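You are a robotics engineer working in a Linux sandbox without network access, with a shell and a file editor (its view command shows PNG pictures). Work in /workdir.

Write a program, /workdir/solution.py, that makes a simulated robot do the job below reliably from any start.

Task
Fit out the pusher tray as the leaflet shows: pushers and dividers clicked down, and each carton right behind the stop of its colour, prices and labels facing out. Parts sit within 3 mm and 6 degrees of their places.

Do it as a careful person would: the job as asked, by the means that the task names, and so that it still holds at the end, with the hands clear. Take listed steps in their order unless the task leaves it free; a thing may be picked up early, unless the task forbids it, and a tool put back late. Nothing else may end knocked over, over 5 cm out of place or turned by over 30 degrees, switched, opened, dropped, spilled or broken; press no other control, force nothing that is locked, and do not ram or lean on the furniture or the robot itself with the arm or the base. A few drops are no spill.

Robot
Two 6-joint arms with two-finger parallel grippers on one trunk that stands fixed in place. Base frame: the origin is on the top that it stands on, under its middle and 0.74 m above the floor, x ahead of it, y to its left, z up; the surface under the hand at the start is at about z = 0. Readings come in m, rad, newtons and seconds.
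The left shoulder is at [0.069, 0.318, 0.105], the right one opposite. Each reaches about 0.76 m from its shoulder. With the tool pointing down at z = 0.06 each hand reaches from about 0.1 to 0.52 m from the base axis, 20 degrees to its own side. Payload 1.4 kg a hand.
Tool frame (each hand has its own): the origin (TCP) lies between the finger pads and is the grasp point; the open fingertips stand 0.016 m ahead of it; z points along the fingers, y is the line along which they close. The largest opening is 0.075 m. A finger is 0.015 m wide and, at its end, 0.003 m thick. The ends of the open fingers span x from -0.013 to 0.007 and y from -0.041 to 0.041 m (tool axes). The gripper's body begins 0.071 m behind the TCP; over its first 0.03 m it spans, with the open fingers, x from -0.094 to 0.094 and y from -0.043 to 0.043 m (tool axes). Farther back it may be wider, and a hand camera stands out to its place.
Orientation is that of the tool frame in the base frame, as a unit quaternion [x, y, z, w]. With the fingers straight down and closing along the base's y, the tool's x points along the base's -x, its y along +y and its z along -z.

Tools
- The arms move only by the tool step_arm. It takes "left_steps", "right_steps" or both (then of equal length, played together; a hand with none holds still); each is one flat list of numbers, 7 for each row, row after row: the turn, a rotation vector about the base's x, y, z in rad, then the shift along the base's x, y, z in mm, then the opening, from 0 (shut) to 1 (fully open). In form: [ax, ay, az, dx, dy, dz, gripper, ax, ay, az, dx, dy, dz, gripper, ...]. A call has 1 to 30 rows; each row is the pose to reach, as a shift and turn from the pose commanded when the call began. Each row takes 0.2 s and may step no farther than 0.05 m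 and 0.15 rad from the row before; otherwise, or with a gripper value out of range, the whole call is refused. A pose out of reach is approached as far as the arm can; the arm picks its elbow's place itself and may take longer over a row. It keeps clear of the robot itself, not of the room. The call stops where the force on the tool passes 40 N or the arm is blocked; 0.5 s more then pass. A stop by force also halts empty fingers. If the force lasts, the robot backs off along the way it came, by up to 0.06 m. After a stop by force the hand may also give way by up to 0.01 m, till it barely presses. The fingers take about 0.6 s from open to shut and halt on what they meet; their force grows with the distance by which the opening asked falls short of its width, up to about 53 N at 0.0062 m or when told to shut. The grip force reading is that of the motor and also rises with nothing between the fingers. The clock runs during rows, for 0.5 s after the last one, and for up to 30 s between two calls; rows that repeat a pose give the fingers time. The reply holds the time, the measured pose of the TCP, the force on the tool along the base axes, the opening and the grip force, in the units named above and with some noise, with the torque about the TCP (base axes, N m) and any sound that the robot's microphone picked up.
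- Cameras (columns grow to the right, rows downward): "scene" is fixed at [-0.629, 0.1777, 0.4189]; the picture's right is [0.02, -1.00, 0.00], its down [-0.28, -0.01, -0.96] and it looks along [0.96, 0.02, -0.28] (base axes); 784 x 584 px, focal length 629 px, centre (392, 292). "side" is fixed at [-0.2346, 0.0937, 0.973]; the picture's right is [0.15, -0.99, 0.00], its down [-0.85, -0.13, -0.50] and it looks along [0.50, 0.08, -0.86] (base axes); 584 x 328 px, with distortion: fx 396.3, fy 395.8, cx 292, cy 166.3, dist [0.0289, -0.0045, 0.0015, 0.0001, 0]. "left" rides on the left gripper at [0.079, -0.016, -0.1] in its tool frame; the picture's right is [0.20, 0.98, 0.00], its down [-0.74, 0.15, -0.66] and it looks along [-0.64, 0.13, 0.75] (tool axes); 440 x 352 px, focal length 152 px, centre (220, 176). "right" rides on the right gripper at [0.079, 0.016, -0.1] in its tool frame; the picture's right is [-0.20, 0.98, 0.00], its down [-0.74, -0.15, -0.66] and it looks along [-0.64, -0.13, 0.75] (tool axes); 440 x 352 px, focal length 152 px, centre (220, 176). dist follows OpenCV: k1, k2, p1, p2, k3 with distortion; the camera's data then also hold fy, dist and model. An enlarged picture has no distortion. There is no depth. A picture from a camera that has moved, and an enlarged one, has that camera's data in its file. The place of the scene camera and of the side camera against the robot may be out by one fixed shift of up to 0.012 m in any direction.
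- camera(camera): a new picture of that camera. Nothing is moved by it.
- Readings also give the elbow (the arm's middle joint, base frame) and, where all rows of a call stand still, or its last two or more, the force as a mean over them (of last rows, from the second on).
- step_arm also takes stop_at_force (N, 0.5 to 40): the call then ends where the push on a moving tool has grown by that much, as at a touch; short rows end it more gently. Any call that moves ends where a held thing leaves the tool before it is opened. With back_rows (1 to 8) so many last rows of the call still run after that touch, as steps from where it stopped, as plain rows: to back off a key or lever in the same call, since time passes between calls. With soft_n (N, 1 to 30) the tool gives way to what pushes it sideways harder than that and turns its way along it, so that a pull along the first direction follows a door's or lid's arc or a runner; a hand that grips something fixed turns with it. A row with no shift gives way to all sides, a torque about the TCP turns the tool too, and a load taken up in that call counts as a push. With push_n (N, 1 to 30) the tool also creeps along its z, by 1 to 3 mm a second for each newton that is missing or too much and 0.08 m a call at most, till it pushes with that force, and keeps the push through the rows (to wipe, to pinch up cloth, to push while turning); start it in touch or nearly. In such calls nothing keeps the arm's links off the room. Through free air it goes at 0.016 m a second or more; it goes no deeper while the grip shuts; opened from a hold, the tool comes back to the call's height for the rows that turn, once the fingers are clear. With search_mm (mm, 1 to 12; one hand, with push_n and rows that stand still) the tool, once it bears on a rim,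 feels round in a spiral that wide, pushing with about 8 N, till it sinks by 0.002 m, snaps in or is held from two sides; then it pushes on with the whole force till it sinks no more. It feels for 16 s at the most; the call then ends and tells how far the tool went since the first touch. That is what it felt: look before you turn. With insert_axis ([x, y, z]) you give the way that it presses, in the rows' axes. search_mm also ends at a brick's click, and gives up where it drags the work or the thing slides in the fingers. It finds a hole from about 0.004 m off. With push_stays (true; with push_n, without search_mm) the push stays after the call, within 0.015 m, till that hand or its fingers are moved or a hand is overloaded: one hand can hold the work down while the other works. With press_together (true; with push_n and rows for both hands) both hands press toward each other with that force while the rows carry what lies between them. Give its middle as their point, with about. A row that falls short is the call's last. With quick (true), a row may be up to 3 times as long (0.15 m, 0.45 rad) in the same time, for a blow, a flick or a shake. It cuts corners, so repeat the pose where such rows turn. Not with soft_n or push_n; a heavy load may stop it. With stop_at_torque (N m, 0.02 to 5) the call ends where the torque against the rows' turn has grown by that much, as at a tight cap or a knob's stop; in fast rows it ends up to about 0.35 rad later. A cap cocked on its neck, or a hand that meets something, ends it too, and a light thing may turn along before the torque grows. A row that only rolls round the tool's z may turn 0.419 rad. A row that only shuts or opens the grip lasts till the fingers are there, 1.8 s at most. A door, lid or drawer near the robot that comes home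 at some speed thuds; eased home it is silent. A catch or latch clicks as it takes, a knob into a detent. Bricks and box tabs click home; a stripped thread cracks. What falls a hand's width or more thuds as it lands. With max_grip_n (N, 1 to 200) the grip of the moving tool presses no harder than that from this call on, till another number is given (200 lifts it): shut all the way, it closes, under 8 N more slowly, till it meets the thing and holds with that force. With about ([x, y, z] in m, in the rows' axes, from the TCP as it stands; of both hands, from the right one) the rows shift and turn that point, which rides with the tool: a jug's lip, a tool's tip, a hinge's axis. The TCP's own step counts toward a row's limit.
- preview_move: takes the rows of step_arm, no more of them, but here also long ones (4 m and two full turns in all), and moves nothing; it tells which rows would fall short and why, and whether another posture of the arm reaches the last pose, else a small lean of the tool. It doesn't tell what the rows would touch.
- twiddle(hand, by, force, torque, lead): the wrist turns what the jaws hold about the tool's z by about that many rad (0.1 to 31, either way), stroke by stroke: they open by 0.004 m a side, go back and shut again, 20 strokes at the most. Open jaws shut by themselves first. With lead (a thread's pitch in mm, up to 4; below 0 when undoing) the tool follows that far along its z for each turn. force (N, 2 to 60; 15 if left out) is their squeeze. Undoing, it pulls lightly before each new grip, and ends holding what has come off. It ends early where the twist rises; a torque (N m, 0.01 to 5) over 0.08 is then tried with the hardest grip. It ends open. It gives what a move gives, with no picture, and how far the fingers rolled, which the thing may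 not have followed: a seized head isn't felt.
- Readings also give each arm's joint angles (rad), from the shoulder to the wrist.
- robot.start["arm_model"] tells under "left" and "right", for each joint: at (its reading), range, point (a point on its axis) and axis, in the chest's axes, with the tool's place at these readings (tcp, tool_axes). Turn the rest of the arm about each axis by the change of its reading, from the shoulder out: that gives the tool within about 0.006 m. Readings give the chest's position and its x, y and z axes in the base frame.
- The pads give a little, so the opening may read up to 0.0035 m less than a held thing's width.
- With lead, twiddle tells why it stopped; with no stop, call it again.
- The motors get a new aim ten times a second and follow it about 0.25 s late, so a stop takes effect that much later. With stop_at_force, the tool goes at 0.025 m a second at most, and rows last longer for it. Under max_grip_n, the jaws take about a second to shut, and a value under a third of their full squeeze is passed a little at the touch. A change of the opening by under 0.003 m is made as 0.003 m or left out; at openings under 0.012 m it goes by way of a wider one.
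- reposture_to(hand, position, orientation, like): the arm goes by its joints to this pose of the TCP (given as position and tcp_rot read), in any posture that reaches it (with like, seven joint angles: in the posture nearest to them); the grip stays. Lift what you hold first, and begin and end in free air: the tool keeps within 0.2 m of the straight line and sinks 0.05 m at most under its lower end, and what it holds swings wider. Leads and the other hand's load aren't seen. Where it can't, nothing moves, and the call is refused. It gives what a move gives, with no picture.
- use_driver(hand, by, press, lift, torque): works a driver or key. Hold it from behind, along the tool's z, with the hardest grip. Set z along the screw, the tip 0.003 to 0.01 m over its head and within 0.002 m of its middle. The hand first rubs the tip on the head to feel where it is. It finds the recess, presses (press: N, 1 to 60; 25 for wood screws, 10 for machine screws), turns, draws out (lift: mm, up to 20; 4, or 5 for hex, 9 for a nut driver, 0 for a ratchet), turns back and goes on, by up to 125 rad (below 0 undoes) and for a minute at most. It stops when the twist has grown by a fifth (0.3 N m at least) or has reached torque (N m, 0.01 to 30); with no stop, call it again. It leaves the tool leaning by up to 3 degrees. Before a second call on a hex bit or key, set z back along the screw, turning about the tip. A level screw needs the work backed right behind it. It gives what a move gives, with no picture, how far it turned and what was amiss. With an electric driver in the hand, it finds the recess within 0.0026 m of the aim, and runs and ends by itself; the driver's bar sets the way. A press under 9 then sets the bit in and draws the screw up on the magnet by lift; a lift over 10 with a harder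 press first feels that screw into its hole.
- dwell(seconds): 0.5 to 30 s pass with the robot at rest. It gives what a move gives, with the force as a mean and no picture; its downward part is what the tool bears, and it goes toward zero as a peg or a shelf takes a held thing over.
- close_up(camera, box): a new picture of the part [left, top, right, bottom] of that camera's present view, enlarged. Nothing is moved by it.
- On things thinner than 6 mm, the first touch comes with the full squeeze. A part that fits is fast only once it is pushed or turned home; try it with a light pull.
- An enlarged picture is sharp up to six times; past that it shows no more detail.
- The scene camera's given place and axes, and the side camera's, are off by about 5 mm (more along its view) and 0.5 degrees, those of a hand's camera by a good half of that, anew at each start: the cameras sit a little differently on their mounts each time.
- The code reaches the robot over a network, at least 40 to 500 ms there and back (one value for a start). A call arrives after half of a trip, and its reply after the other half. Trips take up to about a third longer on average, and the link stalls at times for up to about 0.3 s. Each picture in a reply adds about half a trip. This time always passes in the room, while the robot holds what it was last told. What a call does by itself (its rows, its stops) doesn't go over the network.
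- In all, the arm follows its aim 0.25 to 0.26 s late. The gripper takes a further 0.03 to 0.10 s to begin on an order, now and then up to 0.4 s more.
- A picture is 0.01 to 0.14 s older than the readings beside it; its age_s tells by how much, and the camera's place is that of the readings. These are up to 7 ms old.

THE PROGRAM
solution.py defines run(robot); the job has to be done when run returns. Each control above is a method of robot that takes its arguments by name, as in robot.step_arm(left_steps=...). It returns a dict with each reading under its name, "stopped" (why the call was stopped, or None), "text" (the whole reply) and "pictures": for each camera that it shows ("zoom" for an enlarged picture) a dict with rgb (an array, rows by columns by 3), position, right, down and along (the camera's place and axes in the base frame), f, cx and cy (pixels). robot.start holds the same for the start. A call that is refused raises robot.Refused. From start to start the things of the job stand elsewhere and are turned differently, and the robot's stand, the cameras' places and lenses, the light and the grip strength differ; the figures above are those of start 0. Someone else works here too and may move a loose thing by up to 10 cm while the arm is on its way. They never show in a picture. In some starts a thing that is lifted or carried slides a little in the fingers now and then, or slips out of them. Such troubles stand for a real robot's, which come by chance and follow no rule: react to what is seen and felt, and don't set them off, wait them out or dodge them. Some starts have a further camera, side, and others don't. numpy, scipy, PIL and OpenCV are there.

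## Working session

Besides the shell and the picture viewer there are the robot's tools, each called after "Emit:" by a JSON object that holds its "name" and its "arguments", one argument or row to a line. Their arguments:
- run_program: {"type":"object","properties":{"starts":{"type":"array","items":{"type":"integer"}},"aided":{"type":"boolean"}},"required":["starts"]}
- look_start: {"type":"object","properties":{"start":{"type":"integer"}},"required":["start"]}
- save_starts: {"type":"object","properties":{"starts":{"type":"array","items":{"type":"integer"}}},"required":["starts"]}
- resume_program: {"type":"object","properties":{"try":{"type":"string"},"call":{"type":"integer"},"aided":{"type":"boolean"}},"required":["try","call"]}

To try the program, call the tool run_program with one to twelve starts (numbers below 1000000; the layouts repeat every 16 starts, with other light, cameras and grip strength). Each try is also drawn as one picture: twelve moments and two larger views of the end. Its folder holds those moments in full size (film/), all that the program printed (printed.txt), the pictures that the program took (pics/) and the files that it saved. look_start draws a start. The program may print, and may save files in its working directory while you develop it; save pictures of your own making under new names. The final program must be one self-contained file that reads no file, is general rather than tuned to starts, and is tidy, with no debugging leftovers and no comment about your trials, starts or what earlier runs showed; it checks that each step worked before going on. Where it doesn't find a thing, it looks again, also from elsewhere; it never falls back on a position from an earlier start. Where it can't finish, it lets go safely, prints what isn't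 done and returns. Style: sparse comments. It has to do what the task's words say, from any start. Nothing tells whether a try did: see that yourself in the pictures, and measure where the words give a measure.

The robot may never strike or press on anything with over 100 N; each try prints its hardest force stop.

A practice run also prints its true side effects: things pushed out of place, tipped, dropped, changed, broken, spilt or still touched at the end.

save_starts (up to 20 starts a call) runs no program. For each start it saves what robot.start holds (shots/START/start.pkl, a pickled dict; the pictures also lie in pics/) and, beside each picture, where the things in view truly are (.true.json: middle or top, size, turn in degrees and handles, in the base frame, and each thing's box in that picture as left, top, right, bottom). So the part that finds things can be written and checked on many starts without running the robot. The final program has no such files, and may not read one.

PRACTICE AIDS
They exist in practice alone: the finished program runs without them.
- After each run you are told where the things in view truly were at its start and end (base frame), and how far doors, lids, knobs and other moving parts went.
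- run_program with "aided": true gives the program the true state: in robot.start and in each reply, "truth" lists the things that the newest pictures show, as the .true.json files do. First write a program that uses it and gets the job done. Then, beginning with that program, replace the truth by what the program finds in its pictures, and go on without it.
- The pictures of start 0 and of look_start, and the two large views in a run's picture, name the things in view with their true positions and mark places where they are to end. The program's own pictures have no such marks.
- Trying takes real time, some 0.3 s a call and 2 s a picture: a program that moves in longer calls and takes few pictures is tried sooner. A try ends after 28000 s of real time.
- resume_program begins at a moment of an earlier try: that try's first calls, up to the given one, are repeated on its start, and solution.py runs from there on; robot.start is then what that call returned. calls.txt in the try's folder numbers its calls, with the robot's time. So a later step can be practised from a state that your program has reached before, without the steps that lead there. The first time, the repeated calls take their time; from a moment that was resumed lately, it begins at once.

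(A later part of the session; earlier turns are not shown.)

```bash
cd /workdir; grep -l 'arm was blocked' runs/028_*/log.txt; for f in $(grep -l 'arm was blocked' runs/028_*/log.txt); do grep -B8 -A4 'arm was blocked' $f | cut -c1-190; echo; done; grep -A14 'c879 STEP' runs/028_start67/log.txt | cut -c1-190; grep -A16 'c637 STEP' runs/028_start76/log.txt | cut -c1-190;  grep 'STEP divider\|TROUBLE' runs/028_start73/log.txt | cut -c1-190
```

```text
runs/028_start70/log.txt
1120 c293    settle 0 [ 1.2  1.   4.7 -0.6  0.5 -0.1] 2.3
1135 c295    bear 9.0 [ 0.   2.2 -1.5] [ 0.   0.1  0.   0.1 -0.7  0.1] [ 0.4 -1.   5. ] set()
1140 c296    bear 13.5 [-0.6  1.7 -2.3] [-0.1  0.1  0.2  0.  -0.8  0.1] [-1.1  0.6 11.8] set()
1144 c297    bear 18.0 [-0.7  2.2 -2.8] [-0.1  0.2  0.1  0.2 -0.8  0.2] [ 1.  -1.2 17.1] set()
1147 c298    bear 22.5 [-0.8  2.5 -3.4] [-0.   0.3  0.   0.3 -0.8  0.2] [ 1.  -0.6 20.3] set()
1153 c299    bear 27.0 [-2.4  3.4 -5.2] [-0.   0.3  0.5  0.3 -0.9  0.2] [-0.6 -0.6 24. ] set()
1157 c300    bear 31.5 [-3.3  3.3 -9.8] [-0.1  0.8  0.6  0.2 -1.   0.3] [-0.7 -0.2 27.2] set()
1164 c301    bear 36.0 [ -3.4   4.1 -10.6] [-0.   0.8  0.8  0.  -1.1  0.2] [-0.8 -1.  31.4] set()
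1171 c302    reply left [ 1.4 -0.6  4.2] stopped in row 4 (left hand): the arm was blocked (hand on something outside); the commanded pose is now the measured one  
1187 c305 CK
1198 c310    tray left 0.73 472 [ 1.4  0.7  0.2 -0.1 -0.  -0.3]
1198 c310    seated? pusher 0.67 0.67 236 [ 0.5  0.4  2.3 -0.7  0.6 -0.1]
1214 c312    settle 1 [-3.6 -3.9 -3.8  1.3 -0.8  0.1] 5.6
--
3314 c655    lower -0.001 [ 3.9 -1.2  8.8] [-0.1 -1.3  0.4] [-1.6  0.1  7.4] set()
3331 c657    settle 0 [ 1.3 -0.8  1.1  0.   0.3 -0. ] 1.3
3335 c660    tray left 0.72 570 [ 0.2  0.1 -0.3 -0.  -0.2 -0. ]
3335 c660    grip 0.84 172 [-0.3 -0.1  0.9 -0.  -1.2 -0. ] gap 2.2
3345 c661    settle 0 [-0.4  0.4 -0.4 -0.  -0.2  0. ] 0.6
3353 c662    lower -0.001 [ 0.5 -0.6  1.4] [-0.1 -0.6  0.2] [ 0.   0.3 -0.7] set()
3356 c663    bear 9.0 [-1.   1.2 -1.8] [ 0.   0.2 -0.2  0.7 -0.1  0.3] [ 1.1 -0.1  6.9] set()
3360 c664    bear 13.5 [-2.6  2.  -3.2] [ 0.   0.2 -0.1  1.1 -0.1  0.3] [ 1.3  0.2 10. ] set()
3366 c665    reply left [0.5 0.6 1. ] stopped in row 4 (left hand): the arm was blocked; the commanded pose is now the measured one  
3384 c670 CK
3385 c670 STEP blue stop [488.2 424.2  12. ] 0.5 l[2,0,42 w4 t15] 0
3394 c674    confirm blue stop 0.76 63 [ 1.1  0.6  0.4 -0.2  0.3  0. ]
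3394 c674    review stop holder 0.59 186 2.1

4859 c879 STEP divider [580.1 227.8   7.7] 13.5 l[10,5,26 w52 t90]air r[0,-27,42 w3 t15]table l[0,-27,42 w3 t15] 0
4869 c883    confirm divider 0.54 72 [-4.1 -4.4  1.9  0.2 -0.3  0.3]
4875 c884    settle 0 [-0.7 -0.8  1.   0.1 -0.5 -0. ] 1.4
4881 c885    creep [ 2.4 -0.7  7. ] [-0.5 -1.2  0.2] [-3.2  0.3 -1.2]
4886 c886    settle 0 [-0.5 -0.5 -1.3  0.  -0.3 -0. ] 0.8
4886 c886    creep [-0.5 -0.1  1.4] [ 0.  -0.3 -0. ] [-0.2  0.  -0.3]
4892 c887    shut gap 5.2 [-0.3 -0.2 -0.3]
4897 c889 TROUBLE the left hand did not get hold of the divider
4897 c889 CK
4904 c890 STEP divider [580.1 227.8   7.7] 13.9 l[11,43,26 w52 t90]air r[0,0,42 w3 t0]table l[0,-27,42 w3 t15] 0
4913 c894    confirm divider 0.36 139 [ -4.   -5.4 -18.6  -0.6   0.1  -0.4]
4913 c894 TROUBLE the divider is not where it was
4913 c894 CK
4939 c907 find 0 divider ('0.77', 320, array([561.8, 204.3,   7.7]), array([ 1. ,  0. , -0.1]))
4940 c907 refine divider [ 0.1  0.5  0.5  0.   0.  -0. ] 9
2905 c637 STEP divider [581.  234.3   7.7] 14.0 l[11,3,26 w52 t90]air r[0,-29,41 w3 t30]table l[0,27,42 w3 t15] 0
2915 c641    confirm divider 0.93 119 [-1.1  2.1 -1.   0.2 -0.2  0. ]
2921 c642    settle 0 [-2.5 -0.6 -6.7 -0.4 -0.9  0.3] 3.0
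2927 c643    creep [ 0.4 -0.2 -1.7] [-0.  -0.3 -0. ] [-1.7  0.2  0.3]
2933 c644    shut gap 5.0 [-3.   1.5  0.8]
2939 c646 TROUBLE the left hand did not get hold of the divider
2939 c646 CK
2946 c647 STEP divider [581.  234.3   7.7] 13.9 l[11,43,26 w52 t90]air r[0,0,42 w3 t0]table l[0,27,42 w3 t15] 0
2955 c651    confirm divider 0.90 136 [ 1.8 -0.4 16.3  0.1  0.1 -0.3]
2966 c653    settle 1 [ 0.7 -0.2  2.5  0.3  0.3 -0.2] 1.1
2972 c654    creep [0.7 0.7 0.6] [-0.2 -0.3 -0.1] [ 0.9 -0.9 -1. ]
2979 c655    shut gap 5.2 [2.5 0.3 0.1]
2986 c657 TROUBLE the left hand did not get hold of the divider
2986 c657 CK
2993 c658 STEP divider [581.  234.3   7.7] 14.0 l[10,5,26 w52 t90]air r[0,-27,42 w3 t15]table l[0,27,42 w3 t15] 0
3001 c662    confirm divider 0.21 107 [ 3.  -2.4 16.7 -3.7  0.3  0.6]
3001 c662 TROUBLE the divider is not where it was
1173 c333 STEP divider [590.2 207.7   0. ] 1.7 l[0,-4,41 w3 t30] 0
1252 c346 STEP divider held 0.6 l[-1,-5,41 w3 t29] 0
1418 c370 STEP divider [617.8 232.9   0. ] 2.1 l[0,4,41 w3 t30] 12
1480 c381 STEP divider held 0.6 l[1,5,41 w3 t30] 0
1691 c412 STEP divider [724.4 311.2   0. ] 4.5 l[0,-31,40 w3 t45] 24
1745 c423 STEP divider held 1.1 l[-0,-31,41 w3 t45] 0
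1896 c447 STEP divider [666.3 296.3   7.7] 14.4 l[8,8,26 w52 t90]air r[0,-25,42 w3 t0]table l[0,-27,42 w3 t15] 0
1953 c459 STEP divider held 10.8 l[11,8,26 w52 t90]air r[0,-25,42 w3 t0]table l[0,-27,42 w3 t15] 0
2045 c475 STEP divider held 3.8 r[-0,-25,43 w3 t0]table l[0,-27,42 w3 t15] 0
2108 c486 STEP divider [103.7   5.3   0. ] 0.8 l[0,-27,42 w3 t15] 0
2162 c498 STEP divider held 0.2 l[-1,-27,40 w3 t15] 0
```

```bash
cd /workdir; wc -l src/*.py; cat dev/b.sh; cat src/00_head.py src/12_parts.py src/14_robot.py src/20_arm.py
```

```text
   106 src/00_head.py
    73 src/10_solids.py
    61 src/12_parts.py
    21 src/14_robot.py
   230 src/20_arm.py
   203 src/30_fit.py
    71 src/35_adjust.py
   137 src/40_space.py
   131 src/42_kinds.py
    67 src/45_shot.py
   135 src/47_find.py
   124 src/50_world.py
   335 src/52_survey.py
   231 src/55_plan.py
   370 src/60_hands.py
   176 src/70_job.py
  2471 total
#!/bin/bash
# usage: b.sh "python settings"
cd /workdir; (cat src/*.py dev/dbg.py; echo "RESUME = None"; echo "$1"; cat dev/r0.py) > solution.py; python3 -c "import ast;ast.parse(open('solution.py').read())" && python3 dev/names.py solution.py; wc -l solution.py
"""Fits out the pusher tray: pushers, dividers, lane stops, then cartons."""
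import heapq
import itertools
import re
from contextlib import suppress
from functools import cached_property, lru_cache

import cv2
import numpy as np
from scipy.linalg import block_diag
from scipy.sparse.csgraph import dijkstra
from scipy.spatial import ConvexHull, cKDTree
from scipy.spatial.distance import cdist
from scipy.spatial.transform import Rotation

PI = np.pi
MM = 0.001
DEG = PI / 180
UP = np.array([0.0, 0.0, 1.0])
inv = np.linalg.inv


class Trouble(Exception):
    """A step did not work out; the caller may look again and retry."""


class Stuck(Trouble):
    """No part can be moved as things are believed to stand."""


class NoWay(Trouble):
    """No collision-free route was found; nothing has moved."""


# ---------------------------------------------------------------- frames

def rotm(w):
    return cv2.Rodrigues(np.asarray(w, float))[0]


def rotv(R):
    return Rotation.from_matrix(R).as_rotvec()


def frame(p=(0, 0, 0), R=None):
    T = np.eye(4)
    T[:3, 3] = p
    if R is not None:
        T[:3, :3] = R
    return T


def shift(x=0.0, y=0.0, z=0.0):
    return frame((x, y, z))


def turn(x=0.0, y=0.0, z=0.0):
    return frame(R=rotm((x, y, z)))


def flat(x, y, yaw, z=0.0):
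    return frame((x, y, z), rotm((0, 0, yaw)))


def place(T, P):
    return np.asarray(P) @ T[:3, :3].T + T[:3, 3]


def carried(poses, P):
    return P @ poses[..., :3, :3].swapaxes(-1, -2) + poses[..., None, :3, 3]


def shifted(poses, d):
    poses = poses + np.zeros(np.shape(d)[:-1] + (1, 1))
    poses[..., :3, 3] += d
    return poses


def nudge(d):
    return frame(d[:3], rotm(d[3:]))


def offset(A, B):
    """Shift and turn that lead from A to B, in A's axes."""
    D = inv(A) @ B
    return np.r_[D[:3, 3], rotv(D[:3, :3])]


def apart(A, B):
    d = offset(A, B)
    return np.linalg.norm(d[:3]), np.linalg.norm(d[3:])


def blend(A, B, t):
    w = rotv(B[:3, :3] @ A[:3, :3].T)
    return frame(A[:3, 3] + t * (B[:3, 3] - A[:3, 3]), rotm(t * w) @ A[:3, :3])


def yaw_of(T):
    return np.arctan2(-T[0, 1], T[1, 1])


def unit(v):
    return v / (np.linalg.norm(v, axis=-1, keepdims=True) + 1e-12)


WIDTH = {'red': 44, 'green': 52, 'blue': 60}
LANES = ('red', 'green', 'blue')
FLOOR = 12.3
POCKETS = (-0.078, 0.0, 0.078)


def lane_places():
    """Where the dividers and the middles of the lanes lie across the tray (mm)."""
    walls = np.cumsum([0] + [WIDTH[c] + 8.3 for c in LANES])
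    walls -= walls[-1] / 2
    return walls, (walls[1:] + walls[:-1]) / 2


def tray_shape():
    walls, lanes = lane_places()
    notches = sorted([(x, 3.9) for x in walls] + [(x, 13) for x in lanes])
    xs = [-104.5] + [x + s * w / 2 for x, w in notches for s in (-1, 1)] + [104.5]
    solids = [box(-106, 106, -100, 92, 0.5, FLOOR, 2, BLACK), box(-104.5, 104.5, -98, -93.1, FLOOR, 26, 1, RAIL)]
    for x0, x1 in zip(xs[::2], xs[1::2]):
        solids += [box(x0, x1, s * 80.3, s * 88.3, FLOOR, 22, 1, RAIL) for s in (-1, 1)]
    for x0, x1 in zip([-104.5, *(walls[1:] - 3.5)], [*(walls[:-1] + 3.5), 104.5]):
        solids.append(box(x0, x1, -93.1, -88.3, FLOOR, 26, 1, RAIL))
    return Shape(solids)


def pusher_shape():
    return Shape([box(-14, 14, -79.3, 79.3, 0, 10, 1.5, GREY), box(-6, 6, -87, -79.3, 0, 10, 1.5, GREY),
                  box(-6, 6, 79.3, 87, 0, 10, 1.5, GREY), box(-12.3, 12.3, 56, 76.5, 10, 34, 4, GREY),
                  box(-18.6, 18.6, 35.8, 39.5, 11, 70, 1.2, DARK), box(-8, 8, 39.5, 50, 11, 30, 1.2, DARK)])


def divider_shape():
    arc = [(75 + 12 * np.cos(a), 40 + 12 * np.sin(a)) for a in np.linspace(0, PI / 2, 4)] + [(87, 0)]
    plate = Solid([(x, s * y, z) for x in (-1.5, 1.5) for y, z in arc for s in (-1, 1)], 0.5, PALE)
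    return Shape([plate, box(-7, 7, -79.3, 79.3, 0, 6, 1, PALE)])


TRAY, PUSHER, DIVIDER = tray_shape(), pusher_shape(), divider_shape()
STOPS = {c: Shape([box(-w / 2, w / 2, -2, 2, 0, 44, 1, PAINT[c])]) for c, w in WIDTH.items()}
CARTONS = {c: Shape([box(-w / 2, w / 2, -15, 15, 0, 96, 0.5, PAINT[c])]) for c, w in WIDTH.items()}


def holder_shape():
    solids = [box(-120, 120, -30, 30, 0, 12, 1.5, WOOD)]
    for (x, w), s in itertools.product(((-78, 25), (0, 30), (78, 25)), (-1, 1)):
        solids += [box(x - w - 4.6, x + w + 4.6, s * 2.6, s * 6.6, 12, 24, 0.5, WOOD),
                   box(x + s * (w + 0.6), x + s * (w + 4.6), -2.6, 2.6, 12, 24, 0.5, WOOD)]
    return Shape(solids)


def wedge(x0, x1, section, rgb=BLACK):
    return Shape([Solid([(x, y, z) for x in (x0, x1) for y, z in section], 0, rgb)], 0.02)


HOLDER = holder_shape()
LEAFLET = wedge(-210, 210, ((-76, 2), (74, 262), (74, 2)), PAPER)
LEAFLET_BULK = wedge(-222, 222, ((-84, 0), (74, 274), (190, 274), (190, 0)))
LEAFLET_ZONE = wedge(-370, 260, ((155, 0), (310, 275), (450, 275), (450, 0)))
WALL = Shape([box(-1500, 1500, 425, 600, 0, 1500)])


def finger_shape(s):
    def slab(z0, x0, y0, z1, x1, y1):
        return Solid([(x, s * y, z) for z, xs, ys in ((z0, x0, y0), (z1, x1, y1)) for x in (xs, 7) for y in (0, ys)])
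    return Shape([slab(16, -11, 3, -10, -30, 6), slab(-10, -30, 6, -52, -80, 23), slab(-48, -100, 24, -72, -100, 24)], 0.007)


def fingers(T, gap):
    return [(shifted(T, T[..., :3, 1] * np.expand_dims(s * gap / 2, -1)), FINGERS[s]) for s in (-1, 1)]


FINGERS = {s: finger_shape(s) for s in (-1, 1)}
PALM = Shape([box(-92, 14, -44, 44, -100, -60), box(-78, -10, -34, 34, -170, -100)], 0.016)
CAMERA = Shape([box(-16, 22, -19, 19, -24, 12), box(-95, -16, -20, 20, -34, -6)], 0.012)
LINKS = [Shape([box(-33, 33, -38, 38, -35, 200), box(-36, 36, -50, 50, 200, 300)], 0.03),
         Shape([box(-95, 35, -50, 50, -35, 55), box(-92, -28, -36, 36, 55, 278)], 0.03),
         Shape([box(-92, 35, -38, 38, -32, 108)], 0.025)]
ARM_FOOT = Shape([prism(48, 0, 70), box(-42, 42, -104, 104, 0, 6)])
MAST = [(np.eye(4), Shape([prism(56, 0, 42), prism(46, 42, 90)])),
        (shift(z=0.09) @ turn(y=-0.37), Shape([prism(32, 0, 950)]))]


# ---------------------------------------------------------------- arms

SHOULDER, UPPER, FORE, WRIST, BEND = (0.02, 0.1052), 0.264, 0.2522, 0.074, 0.2403
TOOL = np.array([0.044, 0.0, 0.1663])
LOW = np.array([-2.57, -1.5, 0.1, -1.535, 0.1, -2.06])
HIGH = np.array([2.57, 2.0, 3.0, 1.535, 3.04, 2.06])
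STICTION = np.array([0.7, 1.1, 1.3, -1.5, 1.2, 1.1]) * DEG
STIFFNESS = np.array([80, 80, 80, 10, 10, 10])
SHAKE = (1, 1, -1, -1)
OPEN = 0.075


def spin(axis, a):
    R = np.zeros(np.shape(a) + (3, 3))
    i, j = (axis + 1) % 3, (axis + 2) % 3
    R[..., axis, axis] = 1
    R[..., i, i] = R[..., j, j] = np.cos(a)
    R[..., j, i] = np.sin(a)
    R[..., i, j] = -R[..., j, i]
    return R


def forward(q):
    """Poses of the upper arm, the forearm, the wrist and the tool over the arm's foot."""
    lean = np.cumsum(q[..., 1:4], -1)
    spans = np.stack([np.sin(lean - (0, BEND, 0)), np.cos(lean - (0, BEND, 0))], -1) * [[UPPER], [FORE], [WRIST]]
    r, z = np.moveaxis(np.cumsum(np.concatenate([0 * spans[..., :1, :] + SHOULDER, spans], -2), -2), -1, 0)
    T = np.zeros(q.shape[:-1] + (4, 4, 4))
    T[..., :3, :3, :3] = spin(2, q[..., :1]) @ spin(1, lean)
    T[..., 3, :3, :3] = T[..., 2, :3, :3] @ spin(0, q[..., 4] - PI / 2) @ spin(2, q[..., 5])
    T[..., 3] = np.stack([r * np.cos(q[..., :1]), r * np.sin(q[..., :1]), z, 1 + 0 * z], -1)
    T[..., 3, :3, 3] += T[..., 3, :3, :3] @ TOOL
    return np.moveaxis(T, -3, 0)


def backward(T, foot):
    """Joint angles for tool poses; out of reach the elbow comes out straight."""
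    w = T[..., :3, 3] - TOOL[0] * T[..., :3, 0] - TOOL[2] * T[..., :3, 2] - foot
    heading = np.arctan2(w[..., 1], w[..., 0])
    c, s = np.cos(heading), np.sin(heading)
    across = [c * T[..., 1, i] - s * T[..., 0, i] for i in range(3)]
    lean = np.arctan2(c * T[..., 0, 2] + s * T[..., 1, 2], T[..., 2, 2]) % (2 * PI)
    r = np.hypot(w[..., 0], w[..., 1]) - SHOULDER[0] - WRIST * np.sin(lean)
    z = w[..., 2] - SHOULDER[1] - WRIST * np.cos(lean)
    elbow = np.arccos(((r * r + z * z - UPPER ** 2 - FORE ** 2) / (2 * UPPER * FORE)).clip(-1, 1))
    shoulder = np.arctan2(r, z) - np.arctan2(FORE * np.sin(elbow), UPPER + FORE * np.cos(elbow))
    return np.stack([heading, shoulder, elbow + BEND, lean - shoulder - elbow - BEND,
                     np.arccos(across[2].clip(-1, 1)), np.arctan2(across[0], across[1])], -1)


def slack(q):
    """How far the joints are from their limits and from a straight elbow."""
    return np.minimum(np.minimum(q - LOW, HIGH - q).min(-1), 0.5 * (q[..., 2] - BEND - 0.3))


def camera_pose(data):
    R = np.array([data['right'], data['down'], data['along']], float).T
    return frame(data['position'], Rotation.from_matrix(R).as_matrix())


class Arm:
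    """One arm. Joint angles are as the motors read them; poses are true ones, as far as the trim knows.

    The trim holds six joint offsets, four sags, the camera's offset and the foot's shift."""

    def __init__(self, robot, side):
        self.robot, self.side = robot, side
        self.foot = np.array([0.06, 0.3 if side == 'left' else -0.3, 0.0])
        self.trim, self.tables = np.zeros(19), []
        self.opening, self.squeeze, self.load, self.heard = OPEN, 200, None, set()
        self.read(robot.start)
        self.aim = self.q
        self.mount = inv(self.tool()) @ camera_pose(robot.start['pictures'][side])

    def read(self, reply):
        R = Rotation.from_quat(reply[self.side + '_tcp_rot']).as_matrix()
        self.q = backward(frame(reply[self.side + '_position'], R), self.foot)
        self.gap = reply[self.side + '_finger_gap']
        self.force = np.array(reply[self.side + '_contact_force'])

    def error(self, q, trim):
        lean = np.sin(np.cumsum(q[..., 1:4], -1) - (0, BEND, 0)) * (0.5, 0.3, 0.12)
        weight = np.concatenate([0 * q[..., :1], np.cumsum(lean[..., ::-1], -1)[..., ::-1],
                                 -0.1 * np.cos(q[..., 4:5]), 0 * q[..., :1]], -1)
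        return trim[:6] + weight * np.r_[0, trim[6:10], 0]

    def chain(self, q, trim=None):
        trim = self.trim if trim is None else trim
        return frame(self.foot + trim[16:]) @ forward(q + self.error(q, trim))

    def tool(self, q=None):
        return self.chain(self.q if q is None else q)[3]

    def camera(self, q, trim=None):
        trim = self.trim if trim is None else trim
        return self.chain(q, trim)[3] @ self.mount @ nudge(trim[10:16])

    def hand(self, T, gap):
        return fingers(T, gap) + [(T, PALM), (T @ frame(self.mount[:3, 3]), CAMERA)]

    def body(self, q, gap):
        """The arm as [(pose, shape)]: the hand's four pieces, then the links."""
        *links, T = self.chain(q)
        return self.hand(T, gap) + list(zip(links, LINKS))

    def joints(self, T):
        q = backward(T, self.foot + self.trim[16:])
        return q - self.error(q - self.trim[:6], self.trim)

    def leaning(self, T, pivot):
        """Joint angles for tool poses, tilted outward about the pivot as far as the wrist needs."""
        for _ in range(4):
            q = self.joints(T)
            excess = np.maximum(q[..., 3] - 1.47, 0.2 * (BEND + 0.5 - q[..., 2]))
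            tilt = np.zeros(T.shape) + np.eye(4)
            tilt[..., :3, :3] = spin(2, q[..., 0]) @ spin(1, -excess.clip(0, 0.12)) @ spin(2, -q[..., 0])
            T = shifted(tilt @ shifted(T, -pivot), pivot)
        return self.joints(T)

    def give(self, force, point=(0, 0, 0)):
        """How far a force on a point of the tool bends each joint."""
        P = carried(self.tool(self.q + 1e-4 * np.eye(6)), np.array([point]))[:, 0]
        return (P - place(self.tool(), point)) @ force / 1e-4 / STIFFNESS

    def send(self, path, opening=None, squeeze=None):
        """Plays joint angles as rows, one each unless that is too long."""
        self.opening = self.opening if opening is None else opening
        options = {} if squeeze in (None, self.squeeze) else {'max_grip_n': squeeze}
        self.squeeze = squeeze or self.squeeze
        path = [self.aim, *np.clip(path, LOW, HIGH)]
        path = [q for start, end in zip(path, path[1:]) for q in self.steps(end, start, 0.047)]
        for i in range(0, len(path), 30):
            A, *poses = forward(np.array([self.aim, *path[i:i + 30]]))[3]
            rows = [np.r_[rotv(T[:3, :3] @ A[:3, :3].T), (T - A)[:3, 3] / MM, self.opening / OPEN] for T in poses]
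            reply = self.robot.step_arm(**{self.side + '_steps': np.ravel(rows).tolist()}, **options)
            self.read(reply)
            self.heard.update(re.findall(r'\b(?:snap|click|pop)\b', reply['text']))
            short = reply['stopped'] or 'out of reach' in reply['text']
            self.aim = self.q - self.give(self.force) if short else path[i:i + 30][-1]
            log_reply(self, reply)  #D
            if short:
                raise Trouble(f'the {self.side} arm did not get to the end of its move')

    @property
    def snapped(self):
        return bool(self.heard - {'pop'})

    def steps(self, q, start=None, stride=0.04):
        """Joint angles from the aim to q, finely enough for rows."""
        start = self.aim if start is None else start
        T = forward(np.linspace(start, q, 9))[3]
        n = 8 * max(max(np.divide(apart(A, B), (stride, 3 * stride))) for A, B in zip(T, T[1:]))
        return list(np.linspace(start, q, int(n) + 2)[1:])

    def move(self, waypoints, opening=None):
        path = [self.aim]
        for q in waypoints:
            path += self.steps(q, path[-1]) + [q]
        self.send(path[1:], opening)

    def relax(self):
        """Takes the strain off the joints."""
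        for _ in range(3):
            self.send([*np.linspace(self.aim, self.q, 5)[1:], self.q])
            if np.linalg.norm(self.force) < 10:
                break
            self.aim = self.q - self.give(self.force)

    def part(self, opening):
        self.relax()
        self.send([self.aim] * 4, opening)

    def holds(self, grasp):
        return max(grasp.width - 6 * MM, 0.9 * MM) < self.gap < grasp.width + 6 * MM

    def miss(self, T):
        """How far the load, or else the tool, is from where a tool pose would have it. Height counts for less."""
        P = place(self.load.grip, self.load.shape.corners) if self.load else np.zeros((1, 3))
        return np.linalg.norm((place(T, P) - place(self.tool(), P)) * (1, 1, 0.4), axis=1).max()

    def settle(self, T, within=1.2 * MM, tries=3):
        """Comes to rest at a pose nearby, in free air. A dying shake frees the joints from their friction."""
        q = self.joints(T)
        if slack(q) < -0.03:
            raise Trouble(f'the {self.side} arm is at the end of its range')
        shake = np.outer(np.linspace(1.5, 0.6, 22) * np.resize(SHAKE, 22), STICTION)
        for _ in range(tries):
            self.send([*self.steps(q, stride=0.02), *q + shake, q, q])
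            self.aim = (self.aim + self.q) / 2
            if self.miss(T) < within:
                break
        log('   settle', _, offset(T, self.tool()) * U, '%.1f' % (self.miss(T) * 1e3))  #D

    def creep(self, T, lead=0.0, stride=0.0015):
        """Goes straight and slowly to a pose, shaking the joints that have to move; lead is added to their aim."""
        A, B = self.tool(self.aim), self.tool(self.joints(T) + lead)
        n = int(max(np.divide(apart(A, B), (stride, 5 * stride)))) + 4
        path = self.joints(np.array([blend(A, B, t) for t in np.linspace(0, 1, n)]))
        way = np.tanh((path[-1] - path[0]) / (0.3 * DEG))
        shake = np.outer(np.resize(SHAKE, n)[::-1], np.abs(way) * STICTION * np.sign(way @ STICTION))
        self.send([*path + shake + way * np.abs(STICTION) * (0.3, 0.3, 0.05, 0.3, 0.3, 0.3), path[-1], path[-1]])

    def creep_to(self, T, within=3 * MM):
        """Creeps, and makes up for what the arm has lagged."""
        self.creep(T)
        for _ in range(2):
            log('   creep', (self.tool() - T)[:3, 3] * 1e3, offset(T, self.tool())[3:] / DEG, self.force)  #D
            if not within < apart(T, self.tool())[0] < 0.015:
                break
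            if np.linalg.norm(self.force) < 9:
                self.settle(T, tries=1)
            else:
                self.creep(T, 0.6 * (self.aim - self.q))
        if apart(T, self.tool())[0] > 0.007:
            raise Trouble(f'something is in the way of the {self.side} hand')

    def bear(self, point, most):
        """Presses down at a point ever harder, until something snaps or the force is reached, and eases off.

        Each joint is aimed beyond its place by just what the force bends it, so that the hand stays as it is."""
        start, give = self.q, self.give(UP, place(inv(self.tool()), point))
        with suppress(Trouble):
            for push in np.arange(9, most + 9, 4.5):
                self.send([*np.linspace(self.aim, start - push * give, 4)[1:], start - push * give])
                log('   bear', push, (self.tool() - self.tool(start))[:3, 3] * 1e3, (self.q - start) / DEG, self.force, self.heard)  #D
                if self.snapped or np.linalg.norm(self.force) > most - 3:
                    break
        self.relax()
```

```bash
cd /workdir; cat src/60_hands.py
```

```text
# ---------------------------------------------------------------- handling the parts

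POKES = np.array([turn(z=yaw * DEG) @ turn(y=tilt * DEG) @ turn(z=roll * DEG) @ turn(x=PI) @ shift(0.002, 0, -0.016)
                  for yaw in range(0, 360, 30) for tilt in (0, 15, 30, 45) for roll in (0, 90, 180, 270)])


class Hands(Survey):
    """The single steps: pick up, put down, hand over and press home."""

    may_slide = True

    def look_at(self, arm, thing):
        shot = self.shoot(arm)
        shot.enlarge_on(place(thing.T, thing.shape.corners))
        return shot

    def confirm(self, thing, shot):
        """Where the shot has a resting thing, for the hand that took it."""
        fit = best_fit(shot.views(self.scene(thing))[::-1], thing.shape, nearby(thing.T, 5 * MM),
                       lambda S: belief(S, 0.006, 0.002, 0.012, 0.06), 5)
        log('   confirm', thing.name, '%.2f' % fit.score, round(fit.seen), offset(thing.T, fit.T) * U)  #D
        keep('confirm', shot, fit)  #D
        if fit.score < (0.31 if thing.kind in STOP_KINDS.values() else 0.4) - 0.05 * min(thing.doubts, 2):
            thing.doubts += 1
            thing.leave(None)
            raise Trouble(f'the {thing.name} is not where it was')
        if self.review([shot], [t for t in self.loose(thing.T[None, :3, 3], 0.15) if t is not thing]):
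            raise Trouble(f'something near the {thing.name} has moved')
        return fit

    def check_grip(self, thing, shots):
        """Fits a held thing, which may have slid between the pads. Tells by how much it has."""
        arm, before = thing.arm, thing.T
        if not arm.holds(thing.grasp):
            raise Trouble(f'the {thing.name} has slipped out')
        H, views = arm.tool(), [view for shot in shots for view in shot.views(self.scene(thing))][::-1]

        def prior(T):
            A = adjoint(inv(H) @ T)
            return T, A.T @ np.diag(np.array([0.003, 0.0015, 0.003, 0.012, 0.04, 0.012]) ** -2) @ A

        fit = Fit(views, thing.shape, before, prior(before), (3.5, 2.5, 2, 1.5, 1, 0.7))
        if fit.score < max(0.55, thing.match - 0.12):
            starts = [H @ shift(x * MM, 0, z * MM) @ turn(y=a * DEG) @ thing.grip
                      for x in (-7, 0, 7) for z in (-6, 0, 6, 12) for a in (0, -8, 8, -17, 17, -28, 28)]
            other = best_fit(views, thing.shape, starts, prior, 5)
            fit = other if other.score > max(fit.score + 0.1, 0.5) else fit
        log('   grip', '%.2f' % fit.score, round(fit.seen), offset(inv(thing.grip), inv(fit.T) @ H) * U, 'gap %.1f' % (arm.gap * 1e3))  #D
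        keep('grip', shots, fit)  #D
        thing.match = fit.score
        thing.regrip(inv(H) @ (fit.T if fit.score > 0.35 else before))
        return thing.kind.distance(before, thing.T)

    def shut(self, arm, grasp, thing):
        arm.send([arm.aim] * 4, 0.0, grasp.squeeze)
        log('   shut gap %.1f' % (arm.gap * 1e3), arm.force)  #D
        if not arm.holds(grasp):
            arm.part(grasp.opening)
            raise Trouble(f'the {arm.side} hand did not get hold of the {thing.name}')

    def close_on(self, arm, grasp, thing, T, way=UP):
        arm.settle(shifted(T, 0.03 * way), 3 * MM, 2)
        arm.creep_to(T)
        self.shut(arm, grasp, thing)

    def withdraw(self, arm, opening):
        """Lets go and rises clear."""
        arm.part(opening)
        arm.creep(shift(z=0.03) @ arm.tool(), stride=0.003)

    def on_tray(self, thing):
        return TRAY.distance(place(inv(self.tray.T) @ thing.T, thing.shape.points)).min() < 3 * MM

    def pick(self, thing, arm, grasp, skew):
        opening = widened(grasp.opening, skew)
        T, way, _ = levelled(thing.T @ grasp.G, opening, skew)
        self.descend(arm, shifted(T, 0.03 * way + 0.04 * UP), opening)
        shot = self.look_at(arm, thing)
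        fit = self.confirm(thing, shot)
        self.sightings.append(Sighting(shot, thing.spot, fit))
        X = fit.T @ grasp.G
        self.close_on(arm, grasp, thing, levelled(X, opening, skew)[0], way)
        free = thing.kind.at_rest(thing.T) and not self.on_tray(thing)
        thing.home = thing.T if free else thing.home
        raised = (arm.tool() - X)[2, 3] * (not skew)
        thing.take(arm, grasp, inv(shift(z=raised) @ X) @ fit.T)
        arm.creep(shift(z=0.022 if free else 0.05) @ arm.tool(), stride=0.002)
        self.ascend(arm)
        self.check_grip(thing, [self.look_at(arm, thing)])

    def put(self, thing, X):
        """Puts a thing down, unless it has slid so far that this has to be planned anew."""
        arm = thing.arm
        self.descend(arm, shift(z=0.05) @ X @ inv(thing.grip))
        if self.check_grip(thing, [self.look_at(arm, thing)]) > 8 * MM:
            return
        T = X @ inv(thing.grip)
        arm.settle(shift(z=0.02) @ T, 4 * MM, 1)
        arm.creep_to(shift(z=0.004) @ T)
        arm.creep(shift(z=-0.004) @ T, 0.5 * (arm.aim - arm.q))
        opening = thing.grasp.opening
        thing.leave(Spot(thing.kind.settled(thing.T)))
        self.withdraw(arm, opening)
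        self.ascend(arm)

    def hand_over(self, thing, X, taker, grasp):
        giver = thing.arm
        self.park(taker)
        self.travel(giver, giver.joints(X @ inv(thing.grip)))
        giver.settle(X @ inv(thing.grip), 4 * MM, 1)
        if self.check_grip(thing, [self.look_at(giver, thing)]) > 8 * MM:
            return
        self.travel(taker, taker.joints(thing.T @ grasp.G @ shift(z=-0.07)), grasp.opening)
        shot = self.look_at(taker, thing)
        fit = best_fit(shot.views(self.scene(thing))[::-1], thing.shape, nearby(thing.T, 6 * MM, (-6 * MM, 0, 6 * MM)),
                       lambda S: belief(S, 0.006, 0.006, 0.025, 0.025), 5)
        log('   offered', '%.2f' % fit.score, round(fit.seen), offset(thing.T, fit.T) * U)  #D
        keep('offered', shot, fit)  #D
        T = (fit.T if fit.score > 0.35 else thing.T) @ grasp.G
        try:
            taker.settle(T @ shift(z=-0.035), 2.5 * MM)
            taker.creep_to(T, 2 * MM)
            self.shut(taker, grasp, thing)
        except Trouble:
            taker.creep(T @ shift(z=-0.07), stride=0.004)
            raise
        opening = thing.grasp.opening
        thing.take(taker, grasp, inv(grasp.G))
        giver.part(opening)
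        giver.creep(giver.tool() @ shift(z=-0.07), stride=0.004)
        self.check_grip(thing, [self.look_at(taker, thing)])
        self.travel(giver, self.rest_posture(giver))

    def elbow_room(self):
        """The shift of the tray, well under 5 cm, that takes the stops' slots away from the arms' feet; or None."""
        ways = np.array([(d * np.cos(a), d * np.sin(a), 0) for d in (0, 0.022, 0.03, 0.038) for a in np.arange(24) * PI / 12])
        X = shifted(self.tray.T, ways)
        slots = carried(X, np.array([seat.at[:3, 3] for seat in STAGES[2]]))
        far = np.min([np.linalg.norm(slots - arm.foot, axis=2) for arm in self.arms], axis=(0, 2))
        clear = room([(X, TRAY)], self.scene(self.tray) + self.fixtures())
        cost = (0.132 - far).clip(0) + 0.4 * np.linalg.norm(ways, axis=1) + (0.02 - clear).clip(0) + (clear < 0.008)
        return ways[cost.argmin()] if far[0] < 0.118 and ways[cost.argmin()].any() else None

    def slide_tray(self):
        """Draws the empty tray along by its rear rail. That is done once at the most."""
        tray, way, planner = self.tray, self.elbow_room(), Planner(self, self.tray, [])
        if way is None or planner.picks[0].min() == np.inf or len(tray.failures) > 3:
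            self.may_slide = False
            return
        arm, grasp = planner.holds[planner.picks[0].argmin()]
        tray.failures.append((arm, grasp, 'pick'))
        self.descend(arm, shift(z=0.07) @ tray.T @ grasp.G, grasp.opening)
        self.close_on(arm, grasp, tray, self.tray_fit(self.look_at(arm, tray)) @ grasp.G)
        start, self.may_slide = arm.tool(), False
        for pull in np.arange(0, 20, 1.5):
            arm.creep(shift(*way) @ start, arm.give(pull * unit(way)))
            log('   slid', pull, way * 1e3, (arm.tool() - start)[:3, 3] * 1e3, offset(start, arm.tool())[3:] / DEG, arm.force)  #D
            if (way - (arm.tool() - start)[:3, 3]) @ unit(way) < 5 * MM:
                break
        arm.relax()
        self.tray_moved(arm.tool() @ inv(start) @ tray.T)
        self.withdraw(arm, grasp.opening)
        self.ascend(arm)
        self.tray_fit(self.look_at(arm, tray))

    def seat_shot(self, arm, seat):
        shot, long = self.shoot(arm), seat.kind.shape.radius > 0.08
        for P in place(inv(shot.C) @ self.tray.T @ seat.at, [(0, -0.085, 0.01), (0, 0.085, 0.01)] if long else [(0, 0, 0.025)]):
            if shot.wide.shows(P, 10) and shot.wide.pixel(P)[1] < 0.68 * shot.wide.size[1]:
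                shot.enlarge(shot.wide.pixel(P), shot.wide.size / (3 if long else 2.5))
        return shot

    def listen(self, arm, thing):
        """A snap tells that the part is home; a pop, that some part has come loose."""
        if 'pop' in arm.heard:
            for part in self.fixed():
                part.presses_due = part.seat.buttons[:1]
        if arm.snapped and thing.seat.buttons:
            thing.presses_due, thing.clicked = [], True
        arm.heard = set()

    def misfit(self, thing, shots):
        """None if the part sits right in shots that are aligned with the tray; else its fit."""
        S, middle = thing.T, frame(thing.shape.middle)
        starts = [S @ shift(0, y, z) for y, z in ((0, 0), (0.005, 0), (0.01, 0), (-0.004, 0), (0, 0.005), (0, 0.01))]
        views = [view for shot in shots for view in shot.views(self.scene(thing))][::-1]
        seated = Fit(views, thing.shape, S, belief(S, 0.003, 0.001, 0.015, 0.03), (2.5, 2, 1.5, 1, 0.7))
        fit = best_fit(views, thing.shape, starts, lambda T: belief(T, 0.003, 0.002, 0.04, 0.04), 4) if views else seated
        fit = fit if fit.score > seated.score + 0.1 else seated
        off = offset(S @ middle, fit.T @ middle)
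        log('   seated?', thing.name, '%.2f' % seated.score, '%.2f' % fit.score, round(fit.seen), off * U)  #D
        keep('seated', shots, fit)  #D
        near = np.linalg.norm(off[:3]) < thing.seat.play and np.linalg.norm(off[3:]) < 5.3 * DEG
        return None if fit.seen < 25 or near and fit.score > 0.3 else fit

    def check_seat(self, thing, shots):
        """A part counts as loose again if it doesn't sit right, also with a further look."""
        fit = self.misfit(thing, shots)
        if fit and len(shots) < 2:
            fit = self.misfit(thing, shots + self.aligned(self.inspect(place(thing.T, thing.shape.corners), 1), self.tray.T))
        if fit:
            behind = dict(zip(*STAGES[2:])).get(thing.seat)
            for carton in [t for t in self.things if t.seat and t.seat is behind]:
                carton.leave(Spot(carton.T))
            thing.leave(Spot(fit.T) if fit.score > 0.45 else None)
            raise Trouble(f'the {thing.name} does not sit right')

    def poke(self, thing, button):
        """The arm and the pose of its shut fingers for pressing on a part."""
        pokes, options = POKES[np.abs(POKES[:, 0, 0]) > 0.98] if thing.kind is DIVIDER_KIND else POKES, []
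        for arm in self.arms:
            Q = np.array([arm.joints(shift(z=z) @ thing.T @ button @ pokes) for z in (0, 0.014, 0.04)])
            cost, space = strain(arm, Q) + 0.4 * np.abs(Q[0] - arm.q).sum(1), self.space(arm, parked=True)
            options += [(cost[i], arm, button @ pokes[i]) for i in np.argsort(cost)[:60]
                        if cost[i] < np.inf and space.clearance(Q[1:, i], 0.0).min() > 0.007]
        if not options:
            raise Trouble(f'no fingertip gets to the {thing.name}')
        return min(options, key=lambda option: option[0])[1:]

    def press(self, thing):
        """Presses a part home, at the next of its buttons."""
        button, *thing.presses_due = thing.presses_due
        arm, poke = self.poke(thing, button)
        self.descend(arm, shift(z=0.045) @ thing.T @ poke, 0.0)
        shot = self.seat_shot(arm, thing.seat)
        tray = self.tray_fit(shot)
        S, shot.correction = tray @ thing.seat.at, self.tray.T @ inv(tray)
        if not thing.clicked:
            self.check_seat(thing, [shot])
        if apart(arm.tool(), S @ poke)[0] > 0.06:
            self.descend(arm, shift(z=0.045) @ S @ poke, 0.0)
        arm.heard = set()
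        arm.settle(shift(z=0.014) @ S @ poke, 2.5 * MM, 2)
        arm.creep(shift(z=-0.002) @ S @ poke)
        arm.bear((S @ button)[:3, 3], 36)
        self.listen(arm, thing)
        arm.creep(shift(z=0.03) @ S @ poke, stride=0.004)
        self.ascend(arm)


class Fitting:
    """Brings a held part into its seat by sight. A small part is watched by the other hand's camera as well."""

    PROBES = [(0, 0), (0, 0), (0.9, 0), (-0.9, 0), (0, 1.2), (0, -1.2), (0.9, -1.2), (-0.9, 1.2)]

    def __init__(self, hands, thing, seat, X):
        self.hands, self.thing, self.seat, self.arm = hands, thing, seat, thing.arm
        self.S, self.watcher = hands.tray.T @ seat.at, None
        self.flip = inv(self.S) @ X

    def posture(self, E):
        return self.seat.posture(self.arm, self.S, E, self.flip @ inv(self.thing.grip))

    def over(self, E):
        return self.arm.tool(self.posture(E))

    def post_watcher(self):
        hands, corners = self.hands, self.thing.shape.corners
        space = hands.space(hands.other(self.arm))
        space.obstacles += self.arm.body(self.posture(np.eye(4)), OPEN)
        P = np.vstack([place(T, corners) for T in (self.S @ self.seat.entry[0], self.S @ self.seat.entry[-1])])
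        q, _ = hands.outlook(space, P, np.ones(len(P)), normal=self.S[:3, 1])
        if q is not None:
            with suppress(NoWay):
                hands.travel(space.arm, q, OPEN)
                self.watcher = space.arm

    def shots(self):
        """What both cameras see, as the holding hand has the tray."""
        hands, shot = self.hands, self.hands.seat_shot(self.arm, self.seat)
        tray = hands.tray_fit(shot)
        self.S = tray @ self.seat.at
        return [shot] + hands.aligned([hands.look_at(self.watcher, self.thing)] if self.watcher else [], tray)

    def look(self):
        """Finds the seat and the part anew. Tells how far the part has slid in the fingers."""
        thing, shots = self.thing, self.shots()
        slid = self.hands.check_grip(thing, shots)
        if thing.kind.marks and thing.match > 0.5:
            flip, margin = facing(thing.kind, thing.T, shots, self.hands.scene(thing))
            log('   facing', flip is thing.kind.flips[0], round(margin, 1))  #D
            if margin > 3 and flip is not thing.kind.flips[0]:
                thing.regrip(thing.grip @ flip)
                raise Trouble(f'the {thing.name} is the wrong way round')
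        return slid

    def line_up(self, E, within):
        self.arm.settle(self.over(E), 2.5 * MM, 2)
        for _ in range(2):
            self.look()
            if self.arm.miss(self.over(E)) > within:
                self.arm.settle(self.over(E), within)
            if self.seat.push or self.arm.miss(self.over(E)) < within:
                break

    def thread(self):
        """Brings a carton's foot in between the dividers, and on to just over its place."""
        above, between, last = self.seat.entry
        for _ in range(4):
            self.line_up(above, 1.3 * MM)
            self.arm.creep(self.over(between))
            if self.look() < 3.5 * MM and apart(self.arm.tool(), self.over(between))[0] < 7 * MM:
                self.arm.creep_to(self.over(last @ shift(0, 0.001, 0.002)), 5 * MM)
                return self.line_up(last, 1.3 * MM)
            self.arm.creep(self.over(above))
        raise Trouble(f'the {self.thing.name} does not go in')

    def snug(self):
        """Lowers a carton almost to the floor and brings its foot up against the stop."""
        arm, aim = self.arm, np.array([0, 2.5, 2]) * MM
        for k in range(4):
            arm.creep(self.over(shift(*aim)))
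            if k:
                self.look()
            foot = offset(self.S, self.thing.T)[:3]
            log('   snug', aim * 1e3, offset(self.S, self.thing.T) * U, arm.force)  #D
            if k and foot[1] < 0.4 * MM:
                return
            aim += ((0, -1.8 * MM, 1.5 * MM) - foot) * (0.5, 1, 0.6)

    def insert(self):
        """Lowers the part into its slots. If it lands on a rim, it is tried again a little to the side."""
        arm, (*before, last) = self.arm, self.seat.entry
        for E in before:
            self.line_up(E, 2 * MM)
            arm.creep_to(self.over(last))
        for x, y in self.PROBES:
            probe = shift(x * MM, y * MM)
            self.line_up(probe @ last, 1.2 * MM)
            T, rim = self.over(probe), last[2, 3] - 7 * MM
            for z in [z * MM for z in (6, -1, -5) if z * MM < rim - 5 * MM]:
                arm.creep(shift(z=z) @ T)
                height = (arm.tool() - T)[2, 3]
                log('   lower', z, (arm.tool() - T)[:3, 3] * 1e3, offset(T, arm.tool())[3:] / DEG, arm.force, arm.heard)  #D
                if height < 4.5 * MM:
                    return
                if height > rim - 2.5 * MM:
                    break
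            arm.creep(self.over(last))
        arm.creep(self.over(self.seat.entry[0]))
        raise Trouble(f'the {self.thing.name} does not go in')

    def run(self):
        hands, thing, seat, arm = self.hands, self.thing, self.seat, self.arm
        hands.descend(arm, self.over(shift(z=0.025) @ seat.entry[0]))
        if not seat.buttons:
            self.post_watcher()
        self.look()
        arm.heard = set()
        if seat.push:
            self.insert()
            if not arm.snapped:
                arm.bear(arm.tool()[:3, 3], seat.push)
        else:
            self.thread()
            self.snug()
        opening = thing.grasp.parting
        thing.leave(hands.tray.spot, seat)
        thing.presses_due = seat.buttons
        hands.listen(arm, thing)
        hands.withdraw(arm, opening)
        if not seat.buttons:
            arm.move(hands.ladder(arm, arm.tool(arm.aim), arm.gap)[:3])
            shots = self.shots()
            for shot in shots:
                shot.correction = thing.T @ inv(self.S) @ shot.correction
            hands.check_seat(thing, shots)
        hands.ascend(arm)
```

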